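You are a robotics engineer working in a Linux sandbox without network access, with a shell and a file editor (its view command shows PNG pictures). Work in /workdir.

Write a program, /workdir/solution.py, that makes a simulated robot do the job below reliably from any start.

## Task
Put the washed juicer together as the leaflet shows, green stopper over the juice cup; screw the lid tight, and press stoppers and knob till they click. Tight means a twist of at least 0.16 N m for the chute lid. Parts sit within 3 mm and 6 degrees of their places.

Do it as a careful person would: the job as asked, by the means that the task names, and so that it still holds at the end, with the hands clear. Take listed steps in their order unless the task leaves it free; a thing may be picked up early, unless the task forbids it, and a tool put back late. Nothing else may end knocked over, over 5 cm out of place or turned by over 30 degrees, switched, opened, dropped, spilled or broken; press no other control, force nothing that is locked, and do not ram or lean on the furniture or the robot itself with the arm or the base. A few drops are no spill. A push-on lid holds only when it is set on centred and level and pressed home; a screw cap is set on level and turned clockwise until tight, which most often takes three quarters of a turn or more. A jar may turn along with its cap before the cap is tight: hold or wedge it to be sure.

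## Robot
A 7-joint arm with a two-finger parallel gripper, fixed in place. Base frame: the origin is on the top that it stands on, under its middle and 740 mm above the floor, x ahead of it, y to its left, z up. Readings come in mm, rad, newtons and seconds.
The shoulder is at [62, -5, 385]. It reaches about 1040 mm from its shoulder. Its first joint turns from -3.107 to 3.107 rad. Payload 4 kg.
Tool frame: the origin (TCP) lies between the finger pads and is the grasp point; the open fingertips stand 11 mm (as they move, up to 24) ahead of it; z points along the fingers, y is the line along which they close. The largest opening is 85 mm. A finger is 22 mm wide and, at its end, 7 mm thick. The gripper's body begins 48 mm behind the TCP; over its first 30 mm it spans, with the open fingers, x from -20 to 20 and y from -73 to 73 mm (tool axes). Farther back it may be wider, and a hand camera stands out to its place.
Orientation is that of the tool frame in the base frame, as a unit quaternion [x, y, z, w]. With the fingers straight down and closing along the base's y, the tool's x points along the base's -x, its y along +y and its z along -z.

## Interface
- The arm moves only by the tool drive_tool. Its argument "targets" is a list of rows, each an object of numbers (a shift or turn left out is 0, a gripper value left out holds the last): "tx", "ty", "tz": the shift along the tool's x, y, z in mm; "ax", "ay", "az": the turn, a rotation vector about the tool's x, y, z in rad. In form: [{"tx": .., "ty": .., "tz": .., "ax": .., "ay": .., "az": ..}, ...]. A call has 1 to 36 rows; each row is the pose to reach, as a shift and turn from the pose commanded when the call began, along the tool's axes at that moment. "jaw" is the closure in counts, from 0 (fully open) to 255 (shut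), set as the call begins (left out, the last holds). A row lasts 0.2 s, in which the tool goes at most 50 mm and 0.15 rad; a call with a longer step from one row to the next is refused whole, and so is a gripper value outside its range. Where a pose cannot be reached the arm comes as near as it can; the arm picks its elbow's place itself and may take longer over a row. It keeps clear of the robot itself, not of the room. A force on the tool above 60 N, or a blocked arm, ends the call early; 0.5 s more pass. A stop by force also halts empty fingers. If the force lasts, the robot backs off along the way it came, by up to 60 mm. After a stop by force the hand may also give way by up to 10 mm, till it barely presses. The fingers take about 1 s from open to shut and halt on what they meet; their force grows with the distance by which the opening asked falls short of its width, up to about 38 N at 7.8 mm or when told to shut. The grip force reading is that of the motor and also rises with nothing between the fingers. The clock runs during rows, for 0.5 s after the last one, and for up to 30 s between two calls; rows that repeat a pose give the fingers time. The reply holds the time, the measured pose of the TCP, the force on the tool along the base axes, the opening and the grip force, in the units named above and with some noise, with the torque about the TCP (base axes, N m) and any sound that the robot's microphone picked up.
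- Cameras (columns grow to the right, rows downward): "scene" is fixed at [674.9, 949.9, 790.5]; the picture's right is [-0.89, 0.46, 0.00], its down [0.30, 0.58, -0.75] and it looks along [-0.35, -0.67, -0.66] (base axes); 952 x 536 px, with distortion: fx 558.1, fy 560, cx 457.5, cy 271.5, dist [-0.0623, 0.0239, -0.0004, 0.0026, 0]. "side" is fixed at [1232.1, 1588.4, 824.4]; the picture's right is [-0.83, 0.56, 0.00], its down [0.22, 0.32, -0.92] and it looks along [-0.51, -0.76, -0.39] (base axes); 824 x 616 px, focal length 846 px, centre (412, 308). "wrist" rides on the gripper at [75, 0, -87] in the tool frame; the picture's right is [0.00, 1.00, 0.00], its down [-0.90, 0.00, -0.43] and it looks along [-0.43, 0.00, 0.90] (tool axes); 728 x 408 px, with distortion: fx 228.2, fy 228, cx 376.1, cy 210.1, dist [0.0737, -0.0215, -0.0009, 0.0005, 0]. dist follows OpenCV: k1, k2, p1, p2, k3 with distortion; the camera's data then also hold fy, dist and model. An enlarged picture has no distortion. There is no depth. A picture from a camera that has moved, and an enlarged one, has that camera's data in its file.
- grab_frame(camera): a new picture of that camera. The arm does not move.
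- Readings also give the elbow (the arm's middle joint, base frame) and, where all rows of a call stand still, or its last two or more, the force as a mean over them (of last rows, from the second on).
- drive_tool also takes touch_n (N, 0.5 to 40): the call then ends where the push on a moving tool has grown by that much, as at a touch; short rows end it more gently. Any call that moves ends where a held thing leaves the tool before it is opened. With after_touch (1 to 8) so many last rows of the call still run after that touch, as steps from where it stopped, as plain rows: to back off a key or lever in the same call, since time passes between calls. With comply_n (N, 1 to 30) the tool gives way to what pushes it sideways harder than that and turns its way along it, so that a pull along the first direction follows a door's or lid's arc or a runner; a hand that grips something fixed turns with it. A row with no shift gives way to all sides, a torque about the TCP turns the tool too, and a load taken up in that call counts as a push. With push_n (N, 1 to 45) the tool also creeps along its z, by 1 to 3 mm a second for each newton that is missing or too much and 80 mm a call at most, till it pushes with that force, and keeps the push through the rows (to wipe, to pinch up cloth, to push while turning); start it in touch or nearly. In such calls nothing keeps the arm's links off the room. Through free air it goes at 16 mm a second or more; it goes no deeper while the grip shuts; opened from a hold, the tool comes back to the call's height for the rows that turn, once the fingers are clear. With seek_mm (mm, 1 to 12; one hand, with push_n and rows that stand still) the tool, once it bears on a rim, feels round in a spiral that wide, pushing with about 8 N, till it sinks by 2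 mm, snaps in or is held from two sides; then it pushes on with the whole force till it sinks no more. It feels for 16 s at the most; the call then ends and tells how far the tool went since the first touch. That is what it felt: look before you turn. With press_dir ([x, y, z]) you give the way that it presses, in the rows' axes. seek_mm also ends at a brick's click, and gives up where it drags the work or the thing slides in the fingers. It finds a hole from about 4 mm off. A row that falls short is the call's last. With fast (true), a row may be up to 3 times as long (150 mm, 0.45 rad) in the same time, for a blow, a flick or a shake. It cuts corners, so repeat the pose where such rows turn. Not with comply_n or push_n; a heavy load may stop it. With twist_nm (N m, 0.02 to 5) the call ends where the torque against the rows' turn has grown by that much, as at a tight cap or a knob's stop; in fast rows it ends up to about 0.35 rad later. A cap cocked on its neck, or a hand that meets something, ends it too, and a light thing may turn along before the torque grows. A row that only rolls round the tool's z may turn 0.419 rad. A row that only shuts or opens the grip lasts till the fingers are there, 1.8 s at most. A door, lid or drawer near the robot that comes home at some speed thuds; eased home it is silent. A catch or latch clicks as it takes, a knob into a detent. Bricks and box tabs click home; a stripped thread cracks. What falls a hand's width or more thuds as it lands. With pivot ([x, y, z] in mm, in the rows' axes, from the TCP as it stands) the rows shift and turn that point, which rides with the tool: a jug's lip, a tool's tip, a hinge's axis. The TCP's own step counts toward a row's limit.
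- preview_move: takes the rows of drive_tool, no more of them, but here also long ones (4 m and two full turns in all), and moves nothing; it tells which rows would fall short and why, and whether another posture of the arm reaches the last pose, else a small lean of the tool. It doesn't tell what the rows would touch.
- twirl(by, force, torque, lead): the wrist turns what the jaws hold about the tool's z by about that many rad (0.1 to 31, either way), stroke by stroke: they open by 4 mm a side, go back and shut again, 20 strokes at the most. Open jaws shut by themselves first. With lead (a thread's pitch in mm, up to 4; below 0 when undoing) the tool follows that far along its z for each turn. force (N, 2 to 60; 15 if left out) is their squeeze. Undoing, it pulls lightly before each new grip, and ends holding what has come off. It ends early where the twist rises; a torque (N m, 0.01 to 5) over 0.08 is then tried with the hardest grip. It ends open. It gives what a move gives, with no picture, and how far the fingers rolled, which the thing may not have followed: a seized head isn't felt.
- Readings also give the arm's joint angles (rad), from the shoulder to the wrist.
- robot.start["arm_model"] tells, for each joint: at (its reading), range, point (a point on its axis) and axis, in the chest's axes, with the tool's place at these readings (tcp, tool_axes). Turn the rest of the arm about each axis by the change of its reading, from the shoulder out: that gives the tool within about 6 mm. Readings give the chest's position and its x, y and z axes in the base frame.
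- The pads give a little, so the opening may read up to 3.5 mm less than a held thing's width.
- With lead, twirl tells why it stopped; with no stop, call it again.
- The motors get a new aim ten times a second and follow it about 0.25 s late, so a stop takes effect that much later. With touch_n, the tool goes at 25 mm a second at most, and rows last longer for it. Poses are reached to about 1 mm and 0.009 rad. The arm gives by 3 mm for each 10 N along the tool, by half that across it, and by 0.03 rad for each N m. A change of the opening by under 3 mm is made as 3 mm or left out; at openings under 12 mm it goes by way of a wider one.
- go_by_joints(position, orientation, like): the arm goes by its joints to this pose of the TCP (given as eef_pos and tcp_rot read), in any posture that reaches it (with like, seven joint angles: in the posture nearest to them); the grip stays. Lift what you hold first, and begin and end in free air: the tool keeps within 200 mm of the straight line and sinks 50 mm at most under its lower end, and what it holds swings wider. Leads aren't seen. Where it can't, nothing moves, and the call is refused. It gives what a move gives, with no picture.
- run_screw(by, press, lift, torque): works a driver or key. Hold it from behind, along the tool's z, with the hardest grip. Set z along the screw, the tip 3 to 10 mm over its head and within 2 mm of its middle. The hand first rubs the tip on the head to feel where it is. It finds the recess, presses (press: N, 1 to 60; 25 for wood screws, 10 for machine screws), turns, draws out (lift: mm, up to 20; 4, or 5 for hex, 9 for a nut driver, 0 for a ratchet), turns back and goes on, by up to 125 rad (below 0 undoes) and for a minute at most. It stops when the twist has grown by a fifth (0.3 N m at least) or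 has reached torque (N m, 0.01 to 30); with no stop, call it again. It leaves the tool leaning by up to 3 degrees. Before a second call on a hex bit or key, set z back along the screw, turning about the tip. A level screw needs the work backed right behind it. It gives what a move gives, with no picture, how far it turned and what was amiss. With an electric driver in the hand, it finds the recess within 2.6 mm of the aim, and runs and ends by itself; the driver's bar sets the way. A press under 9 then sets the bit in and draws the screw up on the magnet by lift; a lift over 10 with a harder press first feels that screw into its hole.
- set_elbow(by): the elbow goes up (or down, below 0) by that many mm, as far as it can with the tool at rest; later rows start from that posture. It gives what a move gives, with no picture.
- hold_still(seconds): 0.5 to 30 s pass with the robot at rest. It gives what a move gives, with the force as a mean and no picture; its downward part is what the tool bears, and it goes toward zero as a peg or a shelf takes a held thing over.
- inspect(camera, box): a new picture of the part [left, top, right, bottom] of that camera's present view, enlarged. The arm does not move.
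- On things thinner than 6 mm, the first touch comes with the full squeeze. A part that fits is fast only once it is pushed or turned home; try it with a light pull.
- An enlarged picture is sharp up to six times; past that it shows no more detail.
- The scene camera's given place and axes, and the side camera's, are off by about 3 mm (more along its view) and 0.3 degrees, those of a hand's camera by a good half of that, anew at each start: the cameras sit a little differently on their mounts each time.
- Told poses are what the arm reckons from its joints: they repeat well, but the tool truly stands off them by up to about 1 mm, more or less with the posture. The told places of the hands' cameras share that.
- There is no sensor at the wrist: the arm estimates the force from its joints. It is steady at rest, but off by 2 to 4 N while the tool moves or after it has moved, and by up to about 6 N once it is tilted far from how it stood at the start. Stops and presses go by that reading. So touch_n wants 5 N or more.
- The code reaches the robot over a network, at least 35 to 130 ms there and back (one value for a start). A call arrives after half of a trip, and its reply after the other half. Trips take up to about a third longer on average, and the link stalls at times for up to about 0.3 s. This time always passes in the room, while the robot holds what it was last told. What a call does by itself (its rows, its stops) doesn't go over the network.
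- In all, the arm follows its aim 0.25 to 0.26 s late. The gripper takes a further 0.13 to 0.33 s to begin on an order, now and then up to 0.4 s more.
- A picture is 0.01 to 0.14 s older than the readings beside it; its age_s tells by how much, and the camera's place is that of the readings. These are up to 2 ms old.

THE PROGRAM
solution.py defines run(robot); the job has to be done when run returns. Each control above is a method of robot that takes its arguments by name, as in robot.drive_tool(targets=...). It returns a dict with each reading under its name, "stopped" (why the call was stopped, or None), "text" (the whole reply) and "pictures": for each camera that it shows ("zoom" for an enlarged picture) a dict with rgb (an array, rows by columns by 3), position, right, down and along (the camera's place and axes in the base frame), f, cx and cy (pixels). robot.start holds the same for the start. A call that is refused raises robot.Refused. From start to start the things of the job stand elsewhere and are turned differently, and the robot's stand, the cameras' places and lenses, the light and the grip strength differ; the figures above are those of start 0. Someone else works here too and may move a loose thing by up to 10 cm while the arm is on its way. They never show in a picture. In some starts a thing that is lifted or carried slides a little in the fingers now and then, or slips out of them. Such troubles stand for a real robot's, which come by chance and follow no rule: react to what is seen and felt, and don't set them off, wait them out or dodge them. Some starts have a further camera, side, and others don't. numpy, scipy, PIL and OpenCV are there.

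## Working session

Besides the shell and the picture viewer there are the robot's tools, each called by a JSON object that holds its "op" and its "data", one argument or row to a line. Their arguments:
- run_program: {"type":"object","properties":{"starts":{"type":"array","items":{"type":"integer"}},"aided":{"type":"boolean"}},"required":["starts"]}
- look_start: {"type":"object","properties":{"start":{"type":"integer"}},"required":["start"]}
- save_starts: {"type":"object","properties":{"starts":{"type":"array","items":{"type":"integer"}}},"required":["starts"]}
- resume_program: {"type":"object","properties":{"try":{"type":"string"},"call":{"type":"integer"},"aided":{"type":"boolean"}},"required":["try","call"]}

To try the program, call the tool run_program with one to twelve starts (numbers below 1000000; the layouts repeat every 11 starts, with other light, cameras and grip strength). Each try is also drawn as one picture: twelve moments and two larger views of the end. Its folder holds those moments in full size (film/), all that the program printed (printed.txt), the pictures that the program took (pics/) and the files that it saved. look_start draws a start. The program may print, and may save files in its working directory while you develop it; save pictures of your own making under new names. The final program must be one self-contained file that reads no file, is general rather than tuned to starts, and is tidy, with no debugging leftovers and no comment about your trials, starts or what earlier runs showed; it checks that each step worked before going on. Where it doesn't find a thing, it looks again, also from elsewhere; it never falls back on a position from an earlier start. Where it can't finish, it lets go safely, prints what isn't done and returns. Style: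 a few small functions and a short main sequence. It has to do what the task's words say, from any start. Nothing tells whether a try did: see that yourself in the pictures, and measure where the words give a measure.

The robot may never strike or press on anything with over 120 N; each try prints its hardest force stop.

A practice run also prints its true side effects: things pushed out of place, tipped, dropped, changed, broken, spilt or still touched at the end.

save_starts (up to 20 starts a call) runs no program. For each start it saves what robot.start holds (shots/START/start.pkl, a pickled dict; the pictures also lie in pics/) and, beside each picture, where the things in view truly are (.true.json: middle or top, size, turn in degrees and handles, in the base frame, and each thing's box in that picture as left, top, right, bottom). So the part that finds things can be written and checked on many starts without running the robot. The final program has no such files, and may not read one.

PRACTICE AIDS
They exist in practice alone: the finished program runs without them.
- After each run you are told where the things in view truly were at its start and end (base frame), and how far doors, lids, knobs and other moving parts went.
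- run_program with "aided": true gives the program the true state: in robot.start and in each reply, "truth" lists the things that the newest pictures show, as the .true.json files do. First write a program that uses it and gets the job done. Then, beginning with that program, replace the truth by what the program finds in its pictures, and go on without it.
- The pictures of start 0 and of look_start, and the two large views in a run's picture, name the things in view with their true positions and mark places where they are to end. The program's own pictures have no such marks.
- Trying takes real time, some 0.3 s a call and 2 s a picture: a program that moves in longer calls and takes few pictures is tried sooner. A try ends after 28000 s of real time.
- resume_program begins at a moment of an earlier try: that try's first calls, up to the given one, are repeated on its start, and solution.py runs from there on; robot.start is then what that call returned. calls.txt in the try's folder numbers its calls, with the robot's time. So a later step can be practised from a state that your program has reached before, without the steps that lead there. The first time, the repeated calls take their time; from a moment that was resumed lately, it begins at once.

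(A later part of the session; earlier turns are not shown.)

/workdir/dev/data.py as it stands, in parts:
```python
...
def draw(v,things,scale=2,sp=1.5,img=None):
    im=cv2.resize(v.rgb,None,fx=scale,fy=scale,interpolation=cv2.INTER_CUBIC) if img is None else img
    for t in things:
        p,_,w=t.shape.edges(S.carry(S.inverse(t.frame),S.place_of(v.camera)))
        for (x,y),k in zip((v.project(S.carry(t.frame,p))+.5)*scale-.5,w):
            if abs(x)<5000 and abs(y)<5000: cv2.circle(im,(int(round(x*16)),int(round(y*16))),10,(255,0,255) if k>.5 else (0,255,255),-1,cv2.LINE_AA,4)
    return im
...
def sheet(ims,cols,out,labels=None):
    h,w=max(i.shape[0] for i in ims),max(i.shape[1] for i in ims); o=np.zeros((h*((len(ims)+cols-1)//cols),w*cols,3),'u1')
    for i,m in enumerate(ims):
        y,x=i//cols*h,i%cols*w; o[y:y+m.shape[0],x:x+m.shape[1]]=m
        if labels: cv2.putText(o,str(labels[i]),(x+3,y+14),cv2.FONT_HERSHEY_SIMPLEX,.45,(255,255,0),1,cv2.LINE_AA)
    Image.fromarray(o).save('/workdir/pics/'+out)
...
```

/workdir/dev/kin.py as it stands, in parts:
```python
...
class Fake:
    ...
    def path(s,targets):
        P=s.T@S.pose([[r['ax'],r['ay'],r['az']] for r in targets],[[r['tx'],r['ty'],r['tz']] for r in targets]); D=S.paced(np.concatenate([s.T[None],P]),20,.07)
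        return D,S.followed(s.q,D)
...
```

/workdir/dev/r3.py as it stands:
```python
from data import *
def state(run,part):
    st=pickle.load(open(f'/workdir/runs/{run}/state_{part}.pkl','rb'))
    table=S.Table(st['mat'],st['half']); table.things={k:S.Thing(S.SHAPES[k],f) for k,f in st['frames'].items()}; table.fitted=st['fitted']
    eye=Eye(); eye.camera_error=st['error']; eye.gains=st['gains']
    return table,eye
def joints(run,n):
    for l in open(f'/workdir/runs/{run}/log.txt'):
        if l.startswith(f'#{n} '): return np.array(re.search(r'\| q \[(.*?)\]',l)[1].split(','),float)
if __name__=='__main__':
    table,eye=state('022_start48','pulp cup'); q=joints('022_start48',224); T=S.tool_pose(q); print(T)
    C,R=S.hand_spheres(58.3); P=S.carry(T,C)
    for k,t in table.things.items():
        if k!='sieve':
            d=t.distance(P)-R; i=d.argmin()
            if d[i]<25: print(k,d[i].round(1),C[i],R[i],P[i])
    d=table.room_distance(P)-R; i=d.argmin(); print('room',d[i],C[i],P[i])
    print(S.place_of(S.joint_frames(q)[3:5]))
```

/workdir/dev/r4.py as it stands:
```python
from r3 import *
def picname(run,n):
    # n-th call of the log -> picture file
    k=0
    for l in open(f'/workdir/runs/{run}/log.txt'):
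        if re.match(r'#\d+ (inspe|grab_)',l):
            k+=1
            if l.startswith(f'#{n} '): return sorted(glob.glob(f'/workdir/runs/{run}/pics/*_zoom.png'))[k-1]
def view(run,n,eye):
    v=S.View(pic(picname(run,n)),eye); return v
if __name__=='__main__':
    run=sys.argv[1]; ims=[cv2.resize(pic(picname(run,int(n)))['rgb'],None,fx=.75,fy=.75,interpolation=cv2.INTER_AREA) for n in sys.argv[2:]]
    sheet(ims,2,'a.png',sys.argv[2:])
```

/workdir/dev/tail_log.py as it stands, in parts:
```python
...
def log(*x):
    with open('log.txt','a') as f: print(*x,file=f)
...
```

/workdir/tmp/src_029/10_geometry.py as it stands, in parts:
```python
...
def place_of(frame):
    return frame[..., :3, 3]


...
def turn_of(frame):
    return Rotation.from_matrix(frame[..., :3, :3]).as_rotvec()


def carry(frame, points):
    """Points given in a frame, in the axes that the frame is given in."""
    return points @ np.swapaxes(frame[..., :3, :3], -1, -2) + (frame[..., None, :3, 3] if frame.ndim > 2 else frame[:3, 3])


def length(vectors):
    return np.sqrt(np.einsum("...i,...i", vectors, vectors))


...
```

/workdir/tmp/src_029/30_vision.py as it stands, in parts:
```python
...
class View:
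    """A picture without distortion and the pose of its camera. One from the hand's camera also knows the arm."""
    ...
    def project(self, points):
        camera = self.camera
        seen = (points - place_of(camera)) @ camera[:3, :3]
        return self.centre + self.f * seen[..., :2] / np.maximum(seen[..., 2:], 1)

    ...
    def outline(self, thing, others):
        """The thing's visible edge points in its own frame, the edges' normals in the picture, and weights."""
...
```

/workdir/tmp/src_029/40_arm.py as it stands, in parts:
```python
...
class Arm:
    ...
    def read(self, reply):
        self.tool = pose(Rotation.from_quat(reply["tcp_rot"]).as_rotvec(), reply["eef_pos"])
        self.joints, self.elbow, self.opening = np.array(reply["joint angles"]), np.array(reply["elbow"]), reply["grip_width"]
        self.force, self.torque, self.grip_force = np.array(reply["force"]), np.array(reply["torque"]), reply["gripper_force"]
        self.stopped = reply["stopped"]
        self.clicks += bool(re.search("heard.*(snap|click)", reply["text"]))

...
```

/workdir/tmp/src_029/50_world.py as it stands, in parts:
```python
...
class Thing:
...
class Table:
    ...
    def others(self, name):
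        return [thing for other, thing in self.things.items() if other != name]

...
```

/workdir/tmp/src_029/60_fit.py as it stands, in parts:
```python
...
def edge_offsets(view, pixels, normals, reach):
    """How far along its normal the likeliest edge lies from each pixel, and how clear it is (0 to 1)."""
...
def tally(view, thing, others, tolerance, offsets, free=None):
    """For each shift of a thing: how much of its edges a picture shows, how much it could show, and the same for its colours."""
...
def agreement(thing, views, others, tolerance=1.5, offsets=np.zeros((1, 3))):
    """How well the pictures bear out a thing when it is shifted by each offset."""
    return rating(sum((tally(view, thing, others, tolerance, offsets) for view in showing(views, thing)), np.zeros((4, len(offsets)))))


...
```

View /workdir/pics/a.png

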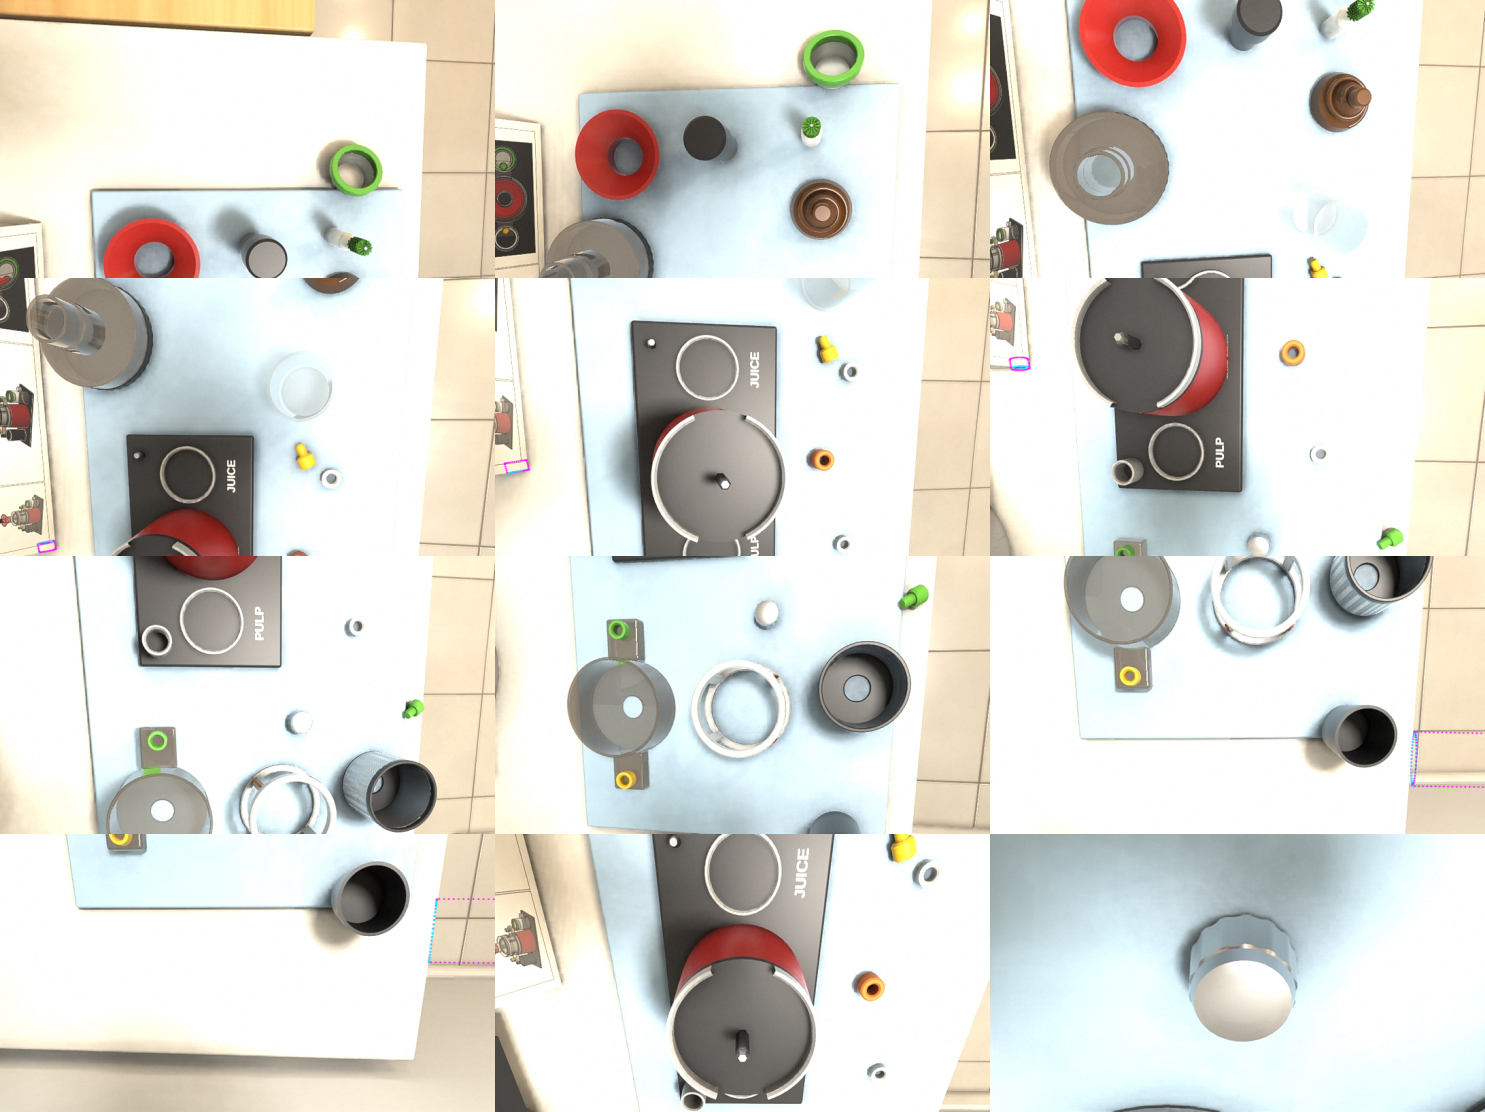

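```bash
cd /workdir/dev; export OMP_NUM_THREADS=1; grep -n "^study\|^TROUBLE\|^before\|^doubtful \['\|=====" ../runs/029_start105/log.txt | cut -c1-130 | sed -n '5,50p'; cat > v13.py <<'E'
from r4 import *
run='029_start105'; table,eye=state(run,'juice cup')
ims=[]
for n in (185,186):
    v=view(run,n,eye); t=table.things['auger']; ims.append(draw(v,[t],1)); print(S.tally(v,t,table.others('auger'),2.5,np.zeros((1,3)))[:,0].round(1),t.middle)
sheet(ims,2,'a.png')
print([ (os.path.basename(r)[9:],state(os.path.basename(r),'survey')[0].half.round().tolist()) for r in sorted(glob.glob('/workdir/runs/029_start*'))])
E
python3 v13.py
```

```text
115:===== brush
120:study brush [0.39] [802.5  105.51  59.81] [0. 0. 1.]
125:doubtful ['brush'] ['brush']
134:TROUBLE brush: the brush had moved
140:study brush [0.4] [802.09 105.2   60.  ] [0. 0. 1.]
147:before brush 0.35 0.4 [2. 4. 0.] [802.09 105.2   60.  ] [0. 0. 1.]
173:study brush [0.51] [ 298.7  -122.59   68.  ] [ 0. -0.  1.]
176:===== juice cup
181:study juice cup [0.54] [895.52  72.34  55.38] [-0.    0.01  1.  ]
187:before juice cup 0.37 0.52 [1. 3. 0.] [895.52  72.34  54.71] [-0.    0.01  1.  ]
215:study juice cup [0.49] [495.27  -4.88  62.5 ] [0. 0. 1.]
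218:===== pulp cup
225:study pulp cup [0.76] [ 103.99 -500.29   27.48] [-0.74 -0.67 -0.01]
234:before pulp cup 0.38 0.69 [1. 2. 0.] [ 103.99 -500.29   30.06] [-0.74 -0.67 -0.01]
258:study pulp cup [0.58] [ 445.99 -311.79   39.46] [-0.62 -0.78  0.03]
263:doubtful ['auger'] ['auger']
274:TROUBLE pulp cup: the auger had moved
282:study pulp cup [0.59] [ 445.57 -311.15   39.04] [-0.62 -0.78  0.02]
287:doubtful ['auger'] ['auger']
296:TROUBLE pulp cup: the auger had moved
305:study pulp cup [0.55] [ 444.56 -309.59   40.18] [-0.63 -0.78  0.06]
310:doubtful ['auger'] ['auger']
322:TROUBLE pulp cup: the auger had moved
331:study pulp cup [0.61] [ 445.85 -311.65   39.4 ] [-0.63 -0.78  0.04]
336:doubtful ['auger'] ['auger']
345:TROUBLE pulp cup: the auger had moved
354:study pulp cup [0.6] [ 445.49 -311.45   38.4 ] [-0.62 -0.78  0.02]
359:doubtful ['auger'] ['auger']
371:TROUBLE pulp cup: the auger had moved
379:study pulp cup [0.6] [ 446.13 -312.08   40.39] [-0.62 -0.78  0.02]
385:before pulp cup 0.38 0.55 [-1.  3.  0.] [ 446.13 -312.08   40.94] [-0.62 -0.78  0.02]
417:study pulp cup [0.65] [ 353.46 -144.49   61.97] [-0.   -0.08  1.  ]
420:===== sieve
425:study sieve [0.73] [820.22 190.59  21.93] [0.26 0.29 0.92]
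433:before sieve 0.48 0.73 [-1.  1.  0.] [820.22 190.59  21.96] [0.26 0.29 0.92]
473:study sieve [0.51] [ 447.24 -303.57   30.56] [0.01 0.   1.  ]
479:before sieve 0.34 0.68 [-1. -3.  0.] [ 447.24 -303.57   27.13] [0.01 0.   1.  ]
506:study sieve [0.73] [495.86  -5.45  98.4 ] [0. 0. 1.]
509:===== drum
514:study drum [0.69] [ 111.56 -249.6    37.81] [ 0.01 -0.    1.  ]
520:before drum 0.55 0.72 [-2.  0.  0.] [ 111.56 -249.6    40.11] [ 0.01 -0.    1.  ]
543:study drum [0.6] [424.96 -76.38 153.13] [0. 0. 1.]
546:===== yellow stopper
554:study yellow stopper [0.59] [ 641.64 -128.99   22.25] [-0.97 -0.25 -0.04]
561:doubtful ['yellow stopper'] ['yellow stopper']
570:TROUBLE yellow stopper: the yellow stopper had moved
[20.6 67.3 44.  71.9] [ 517.88 -177.81   48.  ]
[17.  67.3 42.1 71.9] [ 517.88 -177.81   48.  ]
[('100', [449.0, 179.0]), ('101', [449.0, 179.0]), ('102', [450.0, 190.0]), ('103', [450.0, 179.0]), ('104', [450.0, 179.0]), ('105', [451.0, 179.0]), ('106', [450.0, 179.0]), ('107', [450.0, 179.0]), ('108', [450.0, 179.0]), ('109', [449.0, 179.0]), ('99', [449.0, 179.0])]
```

View /workdir/pics/a.png

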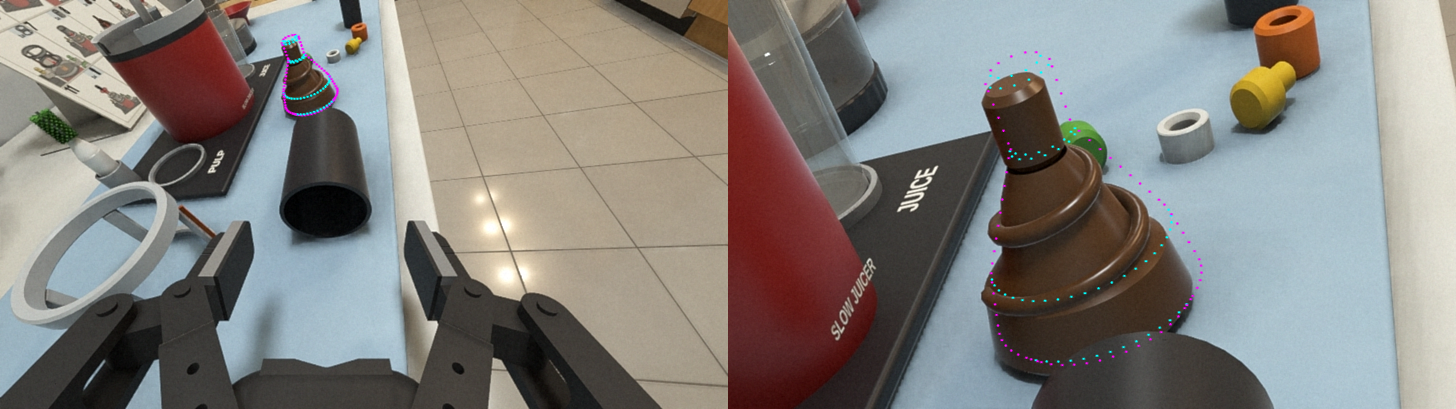

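```bash
cd /workdir/dev; export OMP_NUM_THREADS=1; cat > v14.py <<'E'
from r4 import *
for run in sorted(glob.glob('/workdir/runs/02[89]_start*')):
    run=os.path.basename(run); table,eye=state(run,'survey'); L=open(f'/workdir/runs/{run}/log.txt').read()
    sh=np.array([np.array(m.split(),float) for m in re.findall(r'before [a-z ]+ [\d.]+ [\d.]+ \[(.*?)\]',L)])
    fs=sorted(glob.glob(f'/workdir/runs/{run}/pics/*_zoom.png')); vs=[S.View(pic(f),eye) for f in fs[10:18]]
    pad=[]
    for v in vs[1::2]:
        t=S.Thing(S.PADS,v.tool); p,n,w=v.outline(t,[]); off,cl=S.edge_offsets(v,v.project(S.carry(t.frame,p)),n,3); pad.append(np.median(abs(off)))
    print(run[4:],'turn',(S.turn_of(eye.camera_error)*1000).round(1),'shift',S.place_of(eye.camera_error).round(1),'before',np.median(S.length(sh)).round(1) if len(sh) else '','base',S.agreement(table.things['base'],vs[::2],[],.7).round(2),'pads',np.round(pad,1))
run='029_start105'; table,eye=state(run,'survey'); fs=sorted(glob.glob(f'/workdir/runs/{run}/pics/*_zoom.png')); vs=[S.View(pic(f),eye) for f in fs[10:18]]
sheet([draw(v,[S.Thing(S.PADS,v.tool) if i%2 else table.things['base']],1) for i,v in enumerate(vs[:6])],2,'a.png')
E
python3 v14.py
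```

```text
start88 turn [ 1.1 -3.2 -2.9] shift [0.9 0.3 2.5] before 2.8 base [0.59] pads [0.4 0.3 0.4 0.5]
start89 turn [-0.2 -1.8 -1. ] shift [-0.3  0.3  0.4] before 0.0 base [0.55] pads [0.4 0.3 0.2 0.2]
start90 turn [ 1.1 -2.2  2.8] shift [-1.  -0.4 -0.7] before 0.0 base [0.58] pads [0.3 0.3 0.3 0.3]
start91 turn [-0.3 -2.2 -1.5] shift [-2.3 -1.3  3.3] before 0.0 base [0.59] pads [0.3 0.3 0.3 0.3]
start92 turn [ 0.9 -1.1  1.5] shift [ 0.   1.5 -1.2] before 0.0 base [0.55] pads [0.3 0.3 0.3 0.3]
start93 turn [-1.1  0.4 -1. ] shift [-1.5  1.   0.6] before 0.0 base [0.55] pads [0.2 0.3 0.3 0.2]
start94 turn [ 2.8 -0.9  0.7] shift [0.4 1.3 1.8] before 1.0 base [0.57] pads [0.3 0.3 0.2 0.3]
start95 turn [1.7 0.5 4.3] shift [-0.3 -0.1 -0.5] before 0.0 base [0.57] pads [0.3 0.3 0.3 0.3]
start96 turn [ 0.3 -2.3 -2.3] shift [-0.8  0.4 -5.5] before 0.0 base [0.58] pads [0.2 0.3 0.2 0.2]
start97 turn [-0.3 -1.1  0. ] shift [ 0.4 -1.3 -0.1] before 0.0 base [0.58] pads [0.3 0.3 0.3 0.2]
start98 turn [ 1.1 -1.6 -0.6] shift [-2.2 -0.9  4. ] before 0.0 base [0.48] pads [0.3 0.3 0.3 0.3]
start100 turn [-2.4 -0.5  0.5] shift [-0.1  1.3  0.9] before 0.0 base [0.57] pads [0.4 0.3 0.3 0.5]
start101 turn [-1.9 -3.5  0.2] shift [-0.6 -1.7 -1.1] before 0.0 base [0.59] pads [0.3 0.3 0.3 0.3]
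start102 turn [0.1 2.7 0.5] shift [-0.5 -0.5  0. ] before 0.5 base [0.55] pads [0.2 0.3 0.2 0.2]
start103 turn [-1.5 -1.8  3.6] shift [ 1.3 -0.7  1. ] before 0.0 base [0.55] pads [0.4 0.3 0.3 0.3]
start104 turn [ 0.9 -1.5 -1.1] shift [-0.9 -0.7  2. ] before 0.0 base [0.57] pads [0.3 0.4 0.3 0.2]
start105 turn [1.4 2.1 0.8] shift [ 1.  -0.  -0.9] before 2.2 base [0.45] pads [0.3 0.3 0.2 0.3]
start106 turn [-2.4  0.5 -1.3] shift [-0.1  1.2 -0.9] before 0.0 base [0.56] pads [0.3 0.3 0.3 0.2]
start107 turn [ 2.  -0.1 -2.8] shift [-1.2  0.4 -1.7] before 0.0 base [0.58] pads [0.2 0.3 0.2 0.3]
start108 turn [-1.5 -0.5 -3.2] shift [ 0.3 -0.6  0.2] before 0.0 base [0.59] pads [0.3 0.3 0.2 0.3]
start109 turn [-0.2  0.1  1.4] shift [-0.7 -0.   0.4] before 0.0 base [0.6] pads [0.4 0.4 0.3 0.3]
start99 turn [-1.2 -0.7  2.3] shift [ 0.7 -0.2  3.5] before 0.0 base [0.59] pads [0.4 0.3 0.4 0.5]
```

View /workdir/pics/a.png

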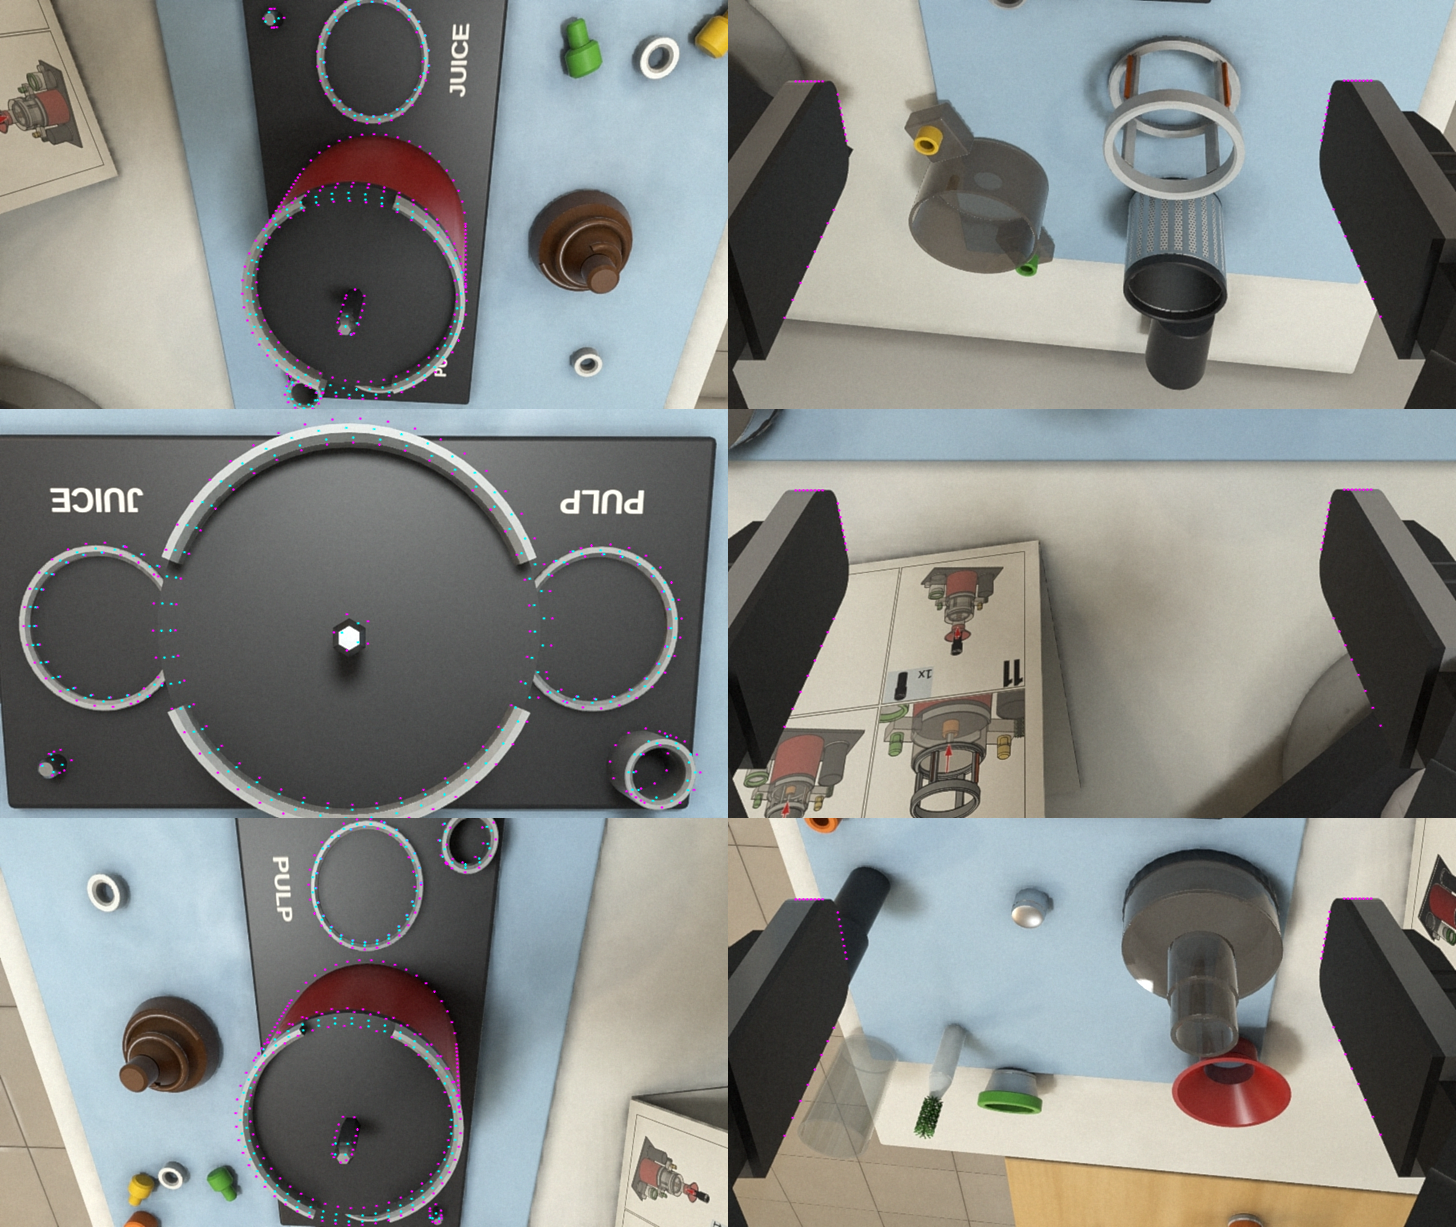

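```bash
cd /workdir && wc -l src/* && cat src/60_fit.py
```

```text
   87 src/10_geometry.py
  205 src/20_shapes.py
  151 src/30_vision.py
  221 src/40_arm.py
  201 src/50_world.py
  165 src/60_fit.py
  189 src/70_look.py
  166 src/75_grasp.py
  163 src/80_handle.py
  105 src/85_finish.py
   57 src/90_main.py
 1710 total

# ---------------------------------------------------------------- fitting shapes to pictures

MOUNT_SLACK = np.array([0.003, 0.003, 0.003, 2, 2, 3])  # how far the hand's camera may be turned and shifted on its mount
SURE = 0.55  # an agreement that leaves no doubt


def edge_offsets(view, pixels, normals, reach):
    """How far along its normal the likeliest edge lies from each pixel, and how clear it is (0 to 1)."""
    steps = np.arange(-np.ceil(2.5 * reach) - 2, np.ceil(2.5 * reach) + 3)
    profiles = sample(view.smooth, pixels[:, None] + steps[:, None] * normals[:, None])
    slopes = length(profiles[:, 2:] - profiles[:, :-2]) / 2
    before, here, after = slopes[:, :-2], slopes[:, 1:-1], slopes[:, 2:]
    clarity = np.where((here > before) & (here >= after), here ** 2 / (here ** 2 + 12), 0)
    best = np.arange(len(pixels)), np.argmax(clarity * np.sqrt(here) * np.exp(-0.5 * (steps[2:-2] / reach) ** 2), 1)
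    between = 0.5 * (before - after)[best] / np.minimum((before - 2 * here + after)[best], -1e-6)
    return steps[2:-2][best[1]] + np.clip(between, -0.5, 0.5), clarity[best]


def edge_equations(view, thing, others, pivot, reach):
    """Weighted equations for the turn and shift of a thing about a pivot, and of the camera, that bring its edges onto the picture's."""
    points, normals, weights = view.outline(thing, others)
    points = carry(thing.frame, points)
    pixels, scale = view.project(points), view.scale(thing.middle)
    reach = max(reach * scale, 1.0)
    offsets, clarity = edge_offsets(view, pixels, normals, reach)
    weights = np.sqrt(view.holds(pixels, 2 + reach) * weights * clarity / (1 + (2 * offsets / reach) ** 2)) / (1.5 + 0.7 * scale)
    seen = carry(inverse(view.camera), points)
    pull = view.f / seen[:, 2:] * np.c_[normals, -np.sum(normals * seen[:, :2], 1) / seen[:, 2]]
    own_pull = pull @ (inverse(view.camera) @ pivot)[:3, :3]
    return np.c_[np.cross(carry(inverse(pivot), points), own_pull), own_pull, -np.cross(seen, pull), -pull, offsets] * weights[:, None]


def refine(thing, views, others, slack, reach=3.0, pad_views=()):
    """The thing with its edges drawn onto those of the pictures. Given pictures of the finger pads, the camera's mount is fitted too.

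    Slack tells how far the thing may turn about and shift along the base's axes; reach, how far off its edges may be."""
    slack, change, pivot = np.r_[slack, MOUNT_SLACK * bool(pad_views)], np.zeros(12), shift(thing.middle)
    arm, first = views[0].arm, inverse(pivot) @ thing.frame
    error, views = arm.camera_error, showing(views, thing) or views[:1]
    for step in np.geomspace(reach, 0.5, 9):
        equations = [edge_equations(view, thing, others, pivot @ pose(change[:3], change[3:6]), step) for view in views]
        equations += [edge_equations(view, Thing(PADS, view.tool), [], pivot, step) * (np.arange(13) >= 6) for view in pad_views]
        equations = np.vstack(equations)
        rates = equations[:, :12] * slack
        change += slack * np.linalg.solve(rates.T @ rates + np.eye(12), rates.T @ equations[:, 12] - change / (slack + 1e-12))
        thing, arm.camera_error = Thing(thing.shape, pivot @ pose(change[:3], change[3:6]) @ first), error @ pose(change[6:9], change[9:])
    return thing


def showing(views, thing):
    return [view for view in views if view.holds(view.project(thing.middle), -0.5 * thing.shape.size * view.scale(thing.middle))]


def tally(view, thing, others, tolerance, offsets, free=None):
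    """For each shift of a thing: how much of its edges a picture shows, how much it could show, and the same for its colours."""
    most = 2000 if len(offsets) == 1 else 60
    points, normals, weights = view.outline(thing, others)
    skip = len(points) // most + 1
    x, y, held = view.project_shifted(carry(thing.frame, points[::skip]), offsets, free)
    direction = np.float32(np.round(np.arctan2(normals[::skip, 1], normals[::skip, 0]) / np.pi * 8) % 8)
    misses = lookup(view.edge_distances, x, y + direction * len(view.rgb)) / np.float32(1 + tolerance * view.scale(thing.middle))
    edges = [(held * np.maximum(0, 1 - misses ** 2)) @ weights[::skip] * skip, held @ weights[::skip] * skip]
    points, colours = thing.shape.patches(carry(inverse(thing.frame), place_of(view.camera)))
    skip = 3 * len(points) // most + 1
    points, colours = carry(thing.frame, points[::skip]), colours[::skip]
    x, y, held = view.project_shifted(points, offsets, free)
    weights = skip * view.shows(points, others) * [1 + 5 * np.hypot(*COLOURS[colour][0][:2]) for colour in colours]
    return np.array(edges + [(held * likeness(lookup(view.tones, x, y), colours)) @ weights, held @ weights])


def rating(tallies):
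    """A mark from 0 to 1 for the edges and colours that are borne out; little evidence counts against them."""
    return tallies[0] / (tallies[1] + 10) * np.sqrt(tallies[2] / (tallies[3] + 3))


def agreement(thing, views, others, tolerance=1.5, offsets=np.zeros((1, 3))):
    """How well the pictures bear out a thing when it is shifted by each offset."""
    return rating(sum((tally(view, thing, others, tolerance, offsets) for view in showing(views, thing)), np.zeros((4, len(offsets)))))


def peaks(heat, places, radius, count):
    heat = (heat * (heat == ndimage.maximum_filter(heat, int(radius / 2) + 3))).ravel()
    best = np.argsort(-heat)[:count]
    return places.reshape(-1, 3)[best[heat[best] > 0.5 * heat.max()]]


def upright_spots(shape, views, others, places, vacant):
    """The places where the pictures look most like the shape standing."""
    tallies = np.zeros((4, *vacant.shape))
    for view in views:
        inside, below = vacant & view.holds(view.project(places + shape.middle), 0), np.r_[place_of(view.camera)[:2], MAT_TOP]
        tallies[:, inside] += tally(view, Thing(shape.core, shift(below)), [], 3, places[inside] - below, view.unexplained(others))
    return peaks(rating(tallies), places, shape.radius, 5)


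def coloured_spots(shape, views, others, places, vacant):
    """The places where the pictures show the shape's colour, and edges that cross, which nothing else explains."""
    heat, cover = np.zeros((2, *vacant.shape))
    for view in views:
        free, pixels = view.unexplained(others), view.project(places + Z * min(shape.height / 2, shape.radius))
        window = (int(2 * shape.size * view.f / view.camera[2, 3]) + 1,) * 2
        edges = [cv2.blur(free * (part == 0), window) for part in np.split(view.edge_distances, 8)]
        crossing = np.sqrt(np.maximum(np.max(np.minimum(edges[:4], edges[4:]), 0), 0))
        heat += view.holds(pixels) * sample(crossing * cv2.blur(free * likeness(view.tones, [shape.colour]), window), pixels)
        cover += view.holds(pixels)
    return peaks(ndimage.gaussian_filter(heat / (cover + 0.5), shape.size / 12) * vacant, places, shape.size, 4)


def turned(core, shape, views):
    """A shape on its core, turned so that the details on its sides match the pictures best, and the same the other way round."""
    frames = core.frame @ about(Z, full_turn(150))
    best = max(frames, key=lambda frame: sum(agreement(Thing(detail, frame), views, [core], 4)[0] for detail in shape.details))
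    return [Thing(shape, best), Thing(shape, best @ about(Z, np.pi))]


def lying(shape, views, table, spot):
    """The leaning and lying poses near a spot that match the pictures best, roughly."""
    step, levels = 2 + shape.radius / 20, table.levels(spot, shape.size + 15)
    span = step * np.arange(-np.ceil(4 + shape.size / 12), np.ceil(4 + shape.size / 12) + 1)
    offsets = np.transpose(combinations(span, span, levels - levels[0]))
    azimuth, tilt = combinations(full_turn(24), [0.3, 0.6, 0.9, 1.2, np.pi / 2, 1.85, 2.1])
    found = []
    for turn in [*(about(Z, azimuth) @ about(Y, tilt)), about(Y, np.pi)]:
        frame = shift(np.r_[(spot - carry(turn, shape.middle))[:2], levels[0] - carry(turn, shape.corners)[:, 2].min()]) @ turn
        scores = agreement(Thing(shape, frame), views, [], step, offsets)
        found.append((scores.max(), Thing(shape, shift(offsets[np.argmax(scores)]) @ frame)))
    return [thing for _, thing in sorted(found, key=lambda entry: -entry[0])[:6]]


def settle(thing, views, others, reach=3.0):
    """A loose thing refined; one that stands stays level on its ground."""
    if axis_of(thing.frame)[2] > 0.9999:
        return refine(thing, views, others, (0, 0, 0.1, 5, 5, 0), reach=reach)
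    thing = refine(thing, views, others, (0.2, 0.2, 0.2, 5, 5, 2), reach=reach)
    return Thing(thing.shape, thing.frame @ about(Z, np.arctan2(-thing.frame[2, 1], -thing.frame[2, 0]) * thing.shape.round))


def overlap(thing, other):
    """How deep a thing reaches into another."""
    return -np.min(other.distance(carry(thing.frame, thing.shape.skin[0])))


def best_of(guesses, views, table, others):
    """Of the poses near these guesses the one that matches best and has room to be there, with its mark."""
    things = [thing for thing in (settle(guess, views, others) for guess in guesses) if table.room_distance(thing.middle) > 0
              and all(overlap(thing, other) < 2 and length(thing.middle - other.middle) > 0.8 * other.shape.radius for other in others)]
    marked = [(agreement(thing, views, others)[0] * table.credit(thing), thing) for thing in things]
    return max(marked + [(0, None)], key=lambda entry: entry[0])


def search(name, views, table):
    """How well a thing matches the pictures at best, and in which pose. Standing counts as likelier than lying."""
    shape, others = SHAPES[name], table.others(name)
    ground = table.vacant_ground(others)
    best = standing = best_of([Thing(shape.core, shift(spot)) for spot in upright_spots(shape, views, others, *ground)], views, table, others)
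    if not shape.round:
        return best_of(turned(best[1], shape, views) if best[1] else [], views, table, others)
    for spot in coloured_spots(shape, views, others, *ground) if best[0] < SURE else ():
        score, thing = best_of(lying(shape, views, table, spot), views, table, others)
        best = (score, thing) if score > max(best[0], 1.1 * standing[0]) else best
        if best[0] > SURE:
            break
    return best
```

```bash
cd /workdir && cat src/70_look.py
```

```text
# ---------------------------------------------------------------- looking

FOUND = 0.38


def ball(thing, spare):
    """Points round a thing that a picture of it should hold."""
    return (thing.corners[::5, None] + spare * np.vstack([np.eye(3), -np.eye(3)])).reshape(-1, 3)


def survey(arm, table, stations):
    """Overlapping pictures across the mat, taken at these places along it."""
    views, (along, across, _) = [], table.mat[:3, :3].T
    stations = sorted(stations, reverse=bool(carry(inverse(table.mat), place_of(arm.tool))[0] > np.mean(stations)))
    for index, x in enumerate(stations):
        travel(arm, table, viewpoint(arm, table, carry(table.mat, np.array([x, -10, 30])), 480, Z + across * 0.2 * (-1) ** index, across))
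        views.append(arm.picture(carry(table.mat, np.transpose(combinations([x], [-table.half[1] - 70, table.half[1] + 60], [0, 80])))))
    return views


def whole_length(table, count):
    return np.linspace(-1, 1, count) * (table.half[0] + 60)


def balance_colours(arm, table, views):
    x, y, z = combinations(*(np.linspace(-half, half, 40) for half in table.half), [MAT_TOP])
    pixels = [view.project(carry(table.mat, np.c_[x, y, z])) for view in views]
    arm.gains = MAT_COLOUR / np.percentile(np.vstack([sample(view.rgb, at)[view.holds(at)] for view, at in zip(views, pixels)]), 60, 0)


def trace_mat(table, views):
    """Fits the mat's sides to where its blue ends in close pictures."""
    equations, steps = [], np.arange(-30, 30) + 0.5
    for outward in (X, -X, Y, -Y):
        reach, side = abs(outward[:2]) @ table.half, np.cross(Z, outward)
        along = np.linspace(-1, 1, 60) * (abs(side[:2]) @ table.half)
        points = carry(table.mat, Z * MAT_TOP + along[:, None, None] * side + (reach + steps[:, None]) * outward)
        for view in views:
            pixels = view.project(points)
            blue = sample(view.tones, pixels) @ [-1, 1, 0] > 0.07
            good = view.holds(pixels).all(1) & blue[:, 0] & (np.diff(blue).sum(1) == 1)
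            if carry(inverse(table.mat), place_of(view.camera)) @ outward < reach:
                equations += [(*outward[:2], -at, *abs(outward[:2]), count - 30) for at, count in zip(along[good], blue[good].sum(1))]
    equations = np.vstack([equations, 0.1 * np.eye(5, 6)])
    change = least_squares(lambda change: equations[:, :5] @ change - equations[:, 5], np.zeros(5), loss="soft_l1", f_scale=0.5).x
    table.mat, table.half = table.mat @ pose(Z * change[2], (*change[:2], 0)), table.half + change[3:]


def calibrate(arm, table, views):
    """Finds how the hand's camera sits on its mount, from the finger pads and from the motor base with the hand turned several ways."""
    base, pad_views = table.things["base"], []
    along, across, _ = base.frame[:3, :3].T
    for side, wide in ((along / 2, across), (0, along), (-along / 2, across), (-across / 2, along)):
        travel(arm, table, viewpoint(arm, table, base.middle, 330, Z + side, wide))
        views = views + [arm.picture(base.corners)]
        pad_views.append(arm.picture(carry(arm.tool, 1.2 * np.vstack(PADS.ends))))
    table.things["base"] = refine(settle(base, views, []), views, [], (0, 0, 0.1, 5, 5, 0), 4, pad_views)


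def locate(table, names, views):
    """Puts those of the named things on the table that the pictures show, and returns the rest."""
    for name in names:
        score, thing = search(name, views, table)
        if score > FOUND:
            table.things[name] = thing
    return [name for name in names if name not in table.things]


def look_for(arm, table, names, rounds):
    """Searches round by round of pictures until the named things are found."""
    views = []
    for stations in rounds:
        if names and len(stations):
            views += survey(arm, table, stations)
            names = locate(table, names, views)


def look_again(arm, table, names):
    """Searches for things that are not where they were, near their old places first."""
    old = [carry(inverse(table.mat), table.things.pop(name).middle)[0] for name in names]
    stations = whole_length(table, 11)
    near = np.min(abs(stations[:, None] - old), 1) < 210
    look_for(arm, table, [name for name in SHAPES if name in names], [stations[near], stations[~near], whole_length(table, 8)])


def first_sight(arm):
    """The mat as the fixed camera shows it, if need be with the arm out of the way."""
    mat = find_mat(View(arm.robot.start["pictures"]["scene"]))
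    if mat is None:
        arm.stand_clear()
        mat = find_mat(View(arm.robot.grab_frame(camera="scene")["pictures"]["scene"]))
    if mat is None:
        raise Trouble("I can't see the mat")
    return Table(*mat)


def look_over_table(arm):
    """Finds the mat, the motor base and all the parts."""
    table = first_sight(arm)
    views = survey(arm, table, whole_length(table, 10))
    balance_colours(arm, table, views)
    look_for(arm, table, locate(table, ["base"], views), [whole_length(table, 13)])
    if "base" not in table.things:
        raise Trouble("I can't find the motor base")
    calibrate(arm, table, views)
    trace_mat(table, views)
    look_for(arm, table, locate(table, list(SHAPES)[1:], views), [whole_length(table, 13)])
    return table


def close_views(arm, table, name):
    """Pictures of a standing thing from two sides, or of a lying one from one side and from both ends."""
    thing = table.things[name]
    lies = abs(axis_of(thing.frame)[2]) < 0.7
    along = unit((axis_of(thing.frame) if lies else np.cross(Z, thing.middle - SHOULDER)) * [1, 1, 0])
    along *= np.sign(along @ (place_of(arm.tool) - thing.middle)) or 1
    across = np.cross(Z, along) * (np.sign(np.cross(Z, along) @ (SHOULDER - thing.middle)) or 1)
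    views = []
    for side in (along, across, -along) if lies else (along, -along):
        travel(arm, table, viewpoint(arm, table, thing.middle, 215 + thing.shape.size, Z + 0.6 * side, name=name))
        views.append(arm.picture(ball(thing, 15)))
    return views


def missing(thing, view, others):
    """Whether a picture should show a thing and does not."""
    tallies = tally(view, thing, others, 2.5, np.zeros((1, 3)))[:, 0]
    whole = thing.shape.edges(carry(inverse(thing.frame), place_of(view.camera)))[2].sum()
    return tallies[1] > 0.4 * whole and rating(tallies) < 0.22


def study(arm, table, name):
    """Measures a loose part from close by and returns the pictures. One that lies nowhere about may have fallen into its place."""
    if name not in table.things:
        look_for(arm, table, [name], [whole_length(table, 11), whole_length(table, 8)])
    table.things.setdefault(name, Thing(SHAPES[name], goal_of(table, name)))
    views, others = close_views(arm, table, name), table.others(name)
    thing = measure(table, name, views)
    if abs(axis_of(thing.frame) @ axis_of(table.things[name].frame)) < 0.8:
        table.things[name] = thing
        views = close_views(arm, table, name)
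        thing = measure(table, name, views)
    log('study', name, agreement(thing, views, others), thing.middle, axis_of(thing.frame))  #dev
    in_the_way = [other for other, loose in table.loose().items() if other != name and overlap(thing, loose) > 4]
    if in_the_way or agreement(thing, views, others)[0] < 0.3 or any(missing(thing, view, others) for view in views):
        table.blanks.append(table.things[name])
        look_again(arm, table, [name] + in_the_way)
        raise Trouble("it is not where I last saw it")
    table.things[name] = table.grounded(thing)
    return views


def measure(table, name, views):
    """A part's pose in close pictures. Where the match is doubtful, every other way that it could lie there is tried."""
    others = table.others(name)
    thing = polish(rivals(table.things[name], table), views, others)
    if agreement(thing, views, others)[0] < SURE and thing.shape.round and not near_goal(table, name):
        thing = polish([thing] + lying(thing.shape, views, table, thing.middle), views, others)
    return polish(rivals(thing, table), views, others)


def rivals(thing, table):
    """The thing and the poses that it is easily mistaken for."""
    shape, middle, axis = thing.shape, thing.middle, axis_of(thing.frame)
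    hinge = unit(np.cross(Z, axis + 1e-6 * X))
    swung = lambda angle: shift(middle) @ about(hinge, angle) @ shift(-middle) @ thing.frame
    frames = [thing.frame, swung(np.pi), *(swung(angle) for angle in ((0.02,) if axis[2] > 0.9999 else (-0.25, 0.25)))]
    frames += [shift((*middle[:2], level)) for level in table.levels(middle, 10) if shape.round and 0.8 < abs(axis[2]) < 0.9999]
    return [Thing(shape, frame) for frame in frames]


def polish(guesses, views, others):
    """Of the poses near these guesses the one that matches close pictures best. Standing counts as likelier than lying."""
    def mark(thing):
        upward = thing.frame[2, 2]
        return agreement(thing, views, others, 0.7)[0] * (1.1 if upward > 0.9999 else 0.9 if upward < -0.9 else 1)

    starts = [Thing(thing.shape, thing.frame @ shift(Z * along)) for thing in (nudged(guess, views, others) for guess in guesses)
              for along in ((0, -2.5, 2.5) if abs(thing.frame[2, 2]) < 0.7 else (0,))]
    return max((settle(start, views, others, 2) for start in starts), key=mark)


def nudged(thing, views, others, axes=(X, Y), span=6.4):
    """The thing shifted along two axes to where it matches the pictures best."""
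    steps = np.arange(-span, span + 0.1, 0.8 if span < 7 else 1)
    offsets = np.transpose(combinations(steps, steps)) @ axes
    scores = agreement(thing, views, others, 1, offsets) - 0.003 * length(offsets)
    return Thing(thing.shape, shift(offsets[np.argmax(scores)]) @ thing.frame)
```

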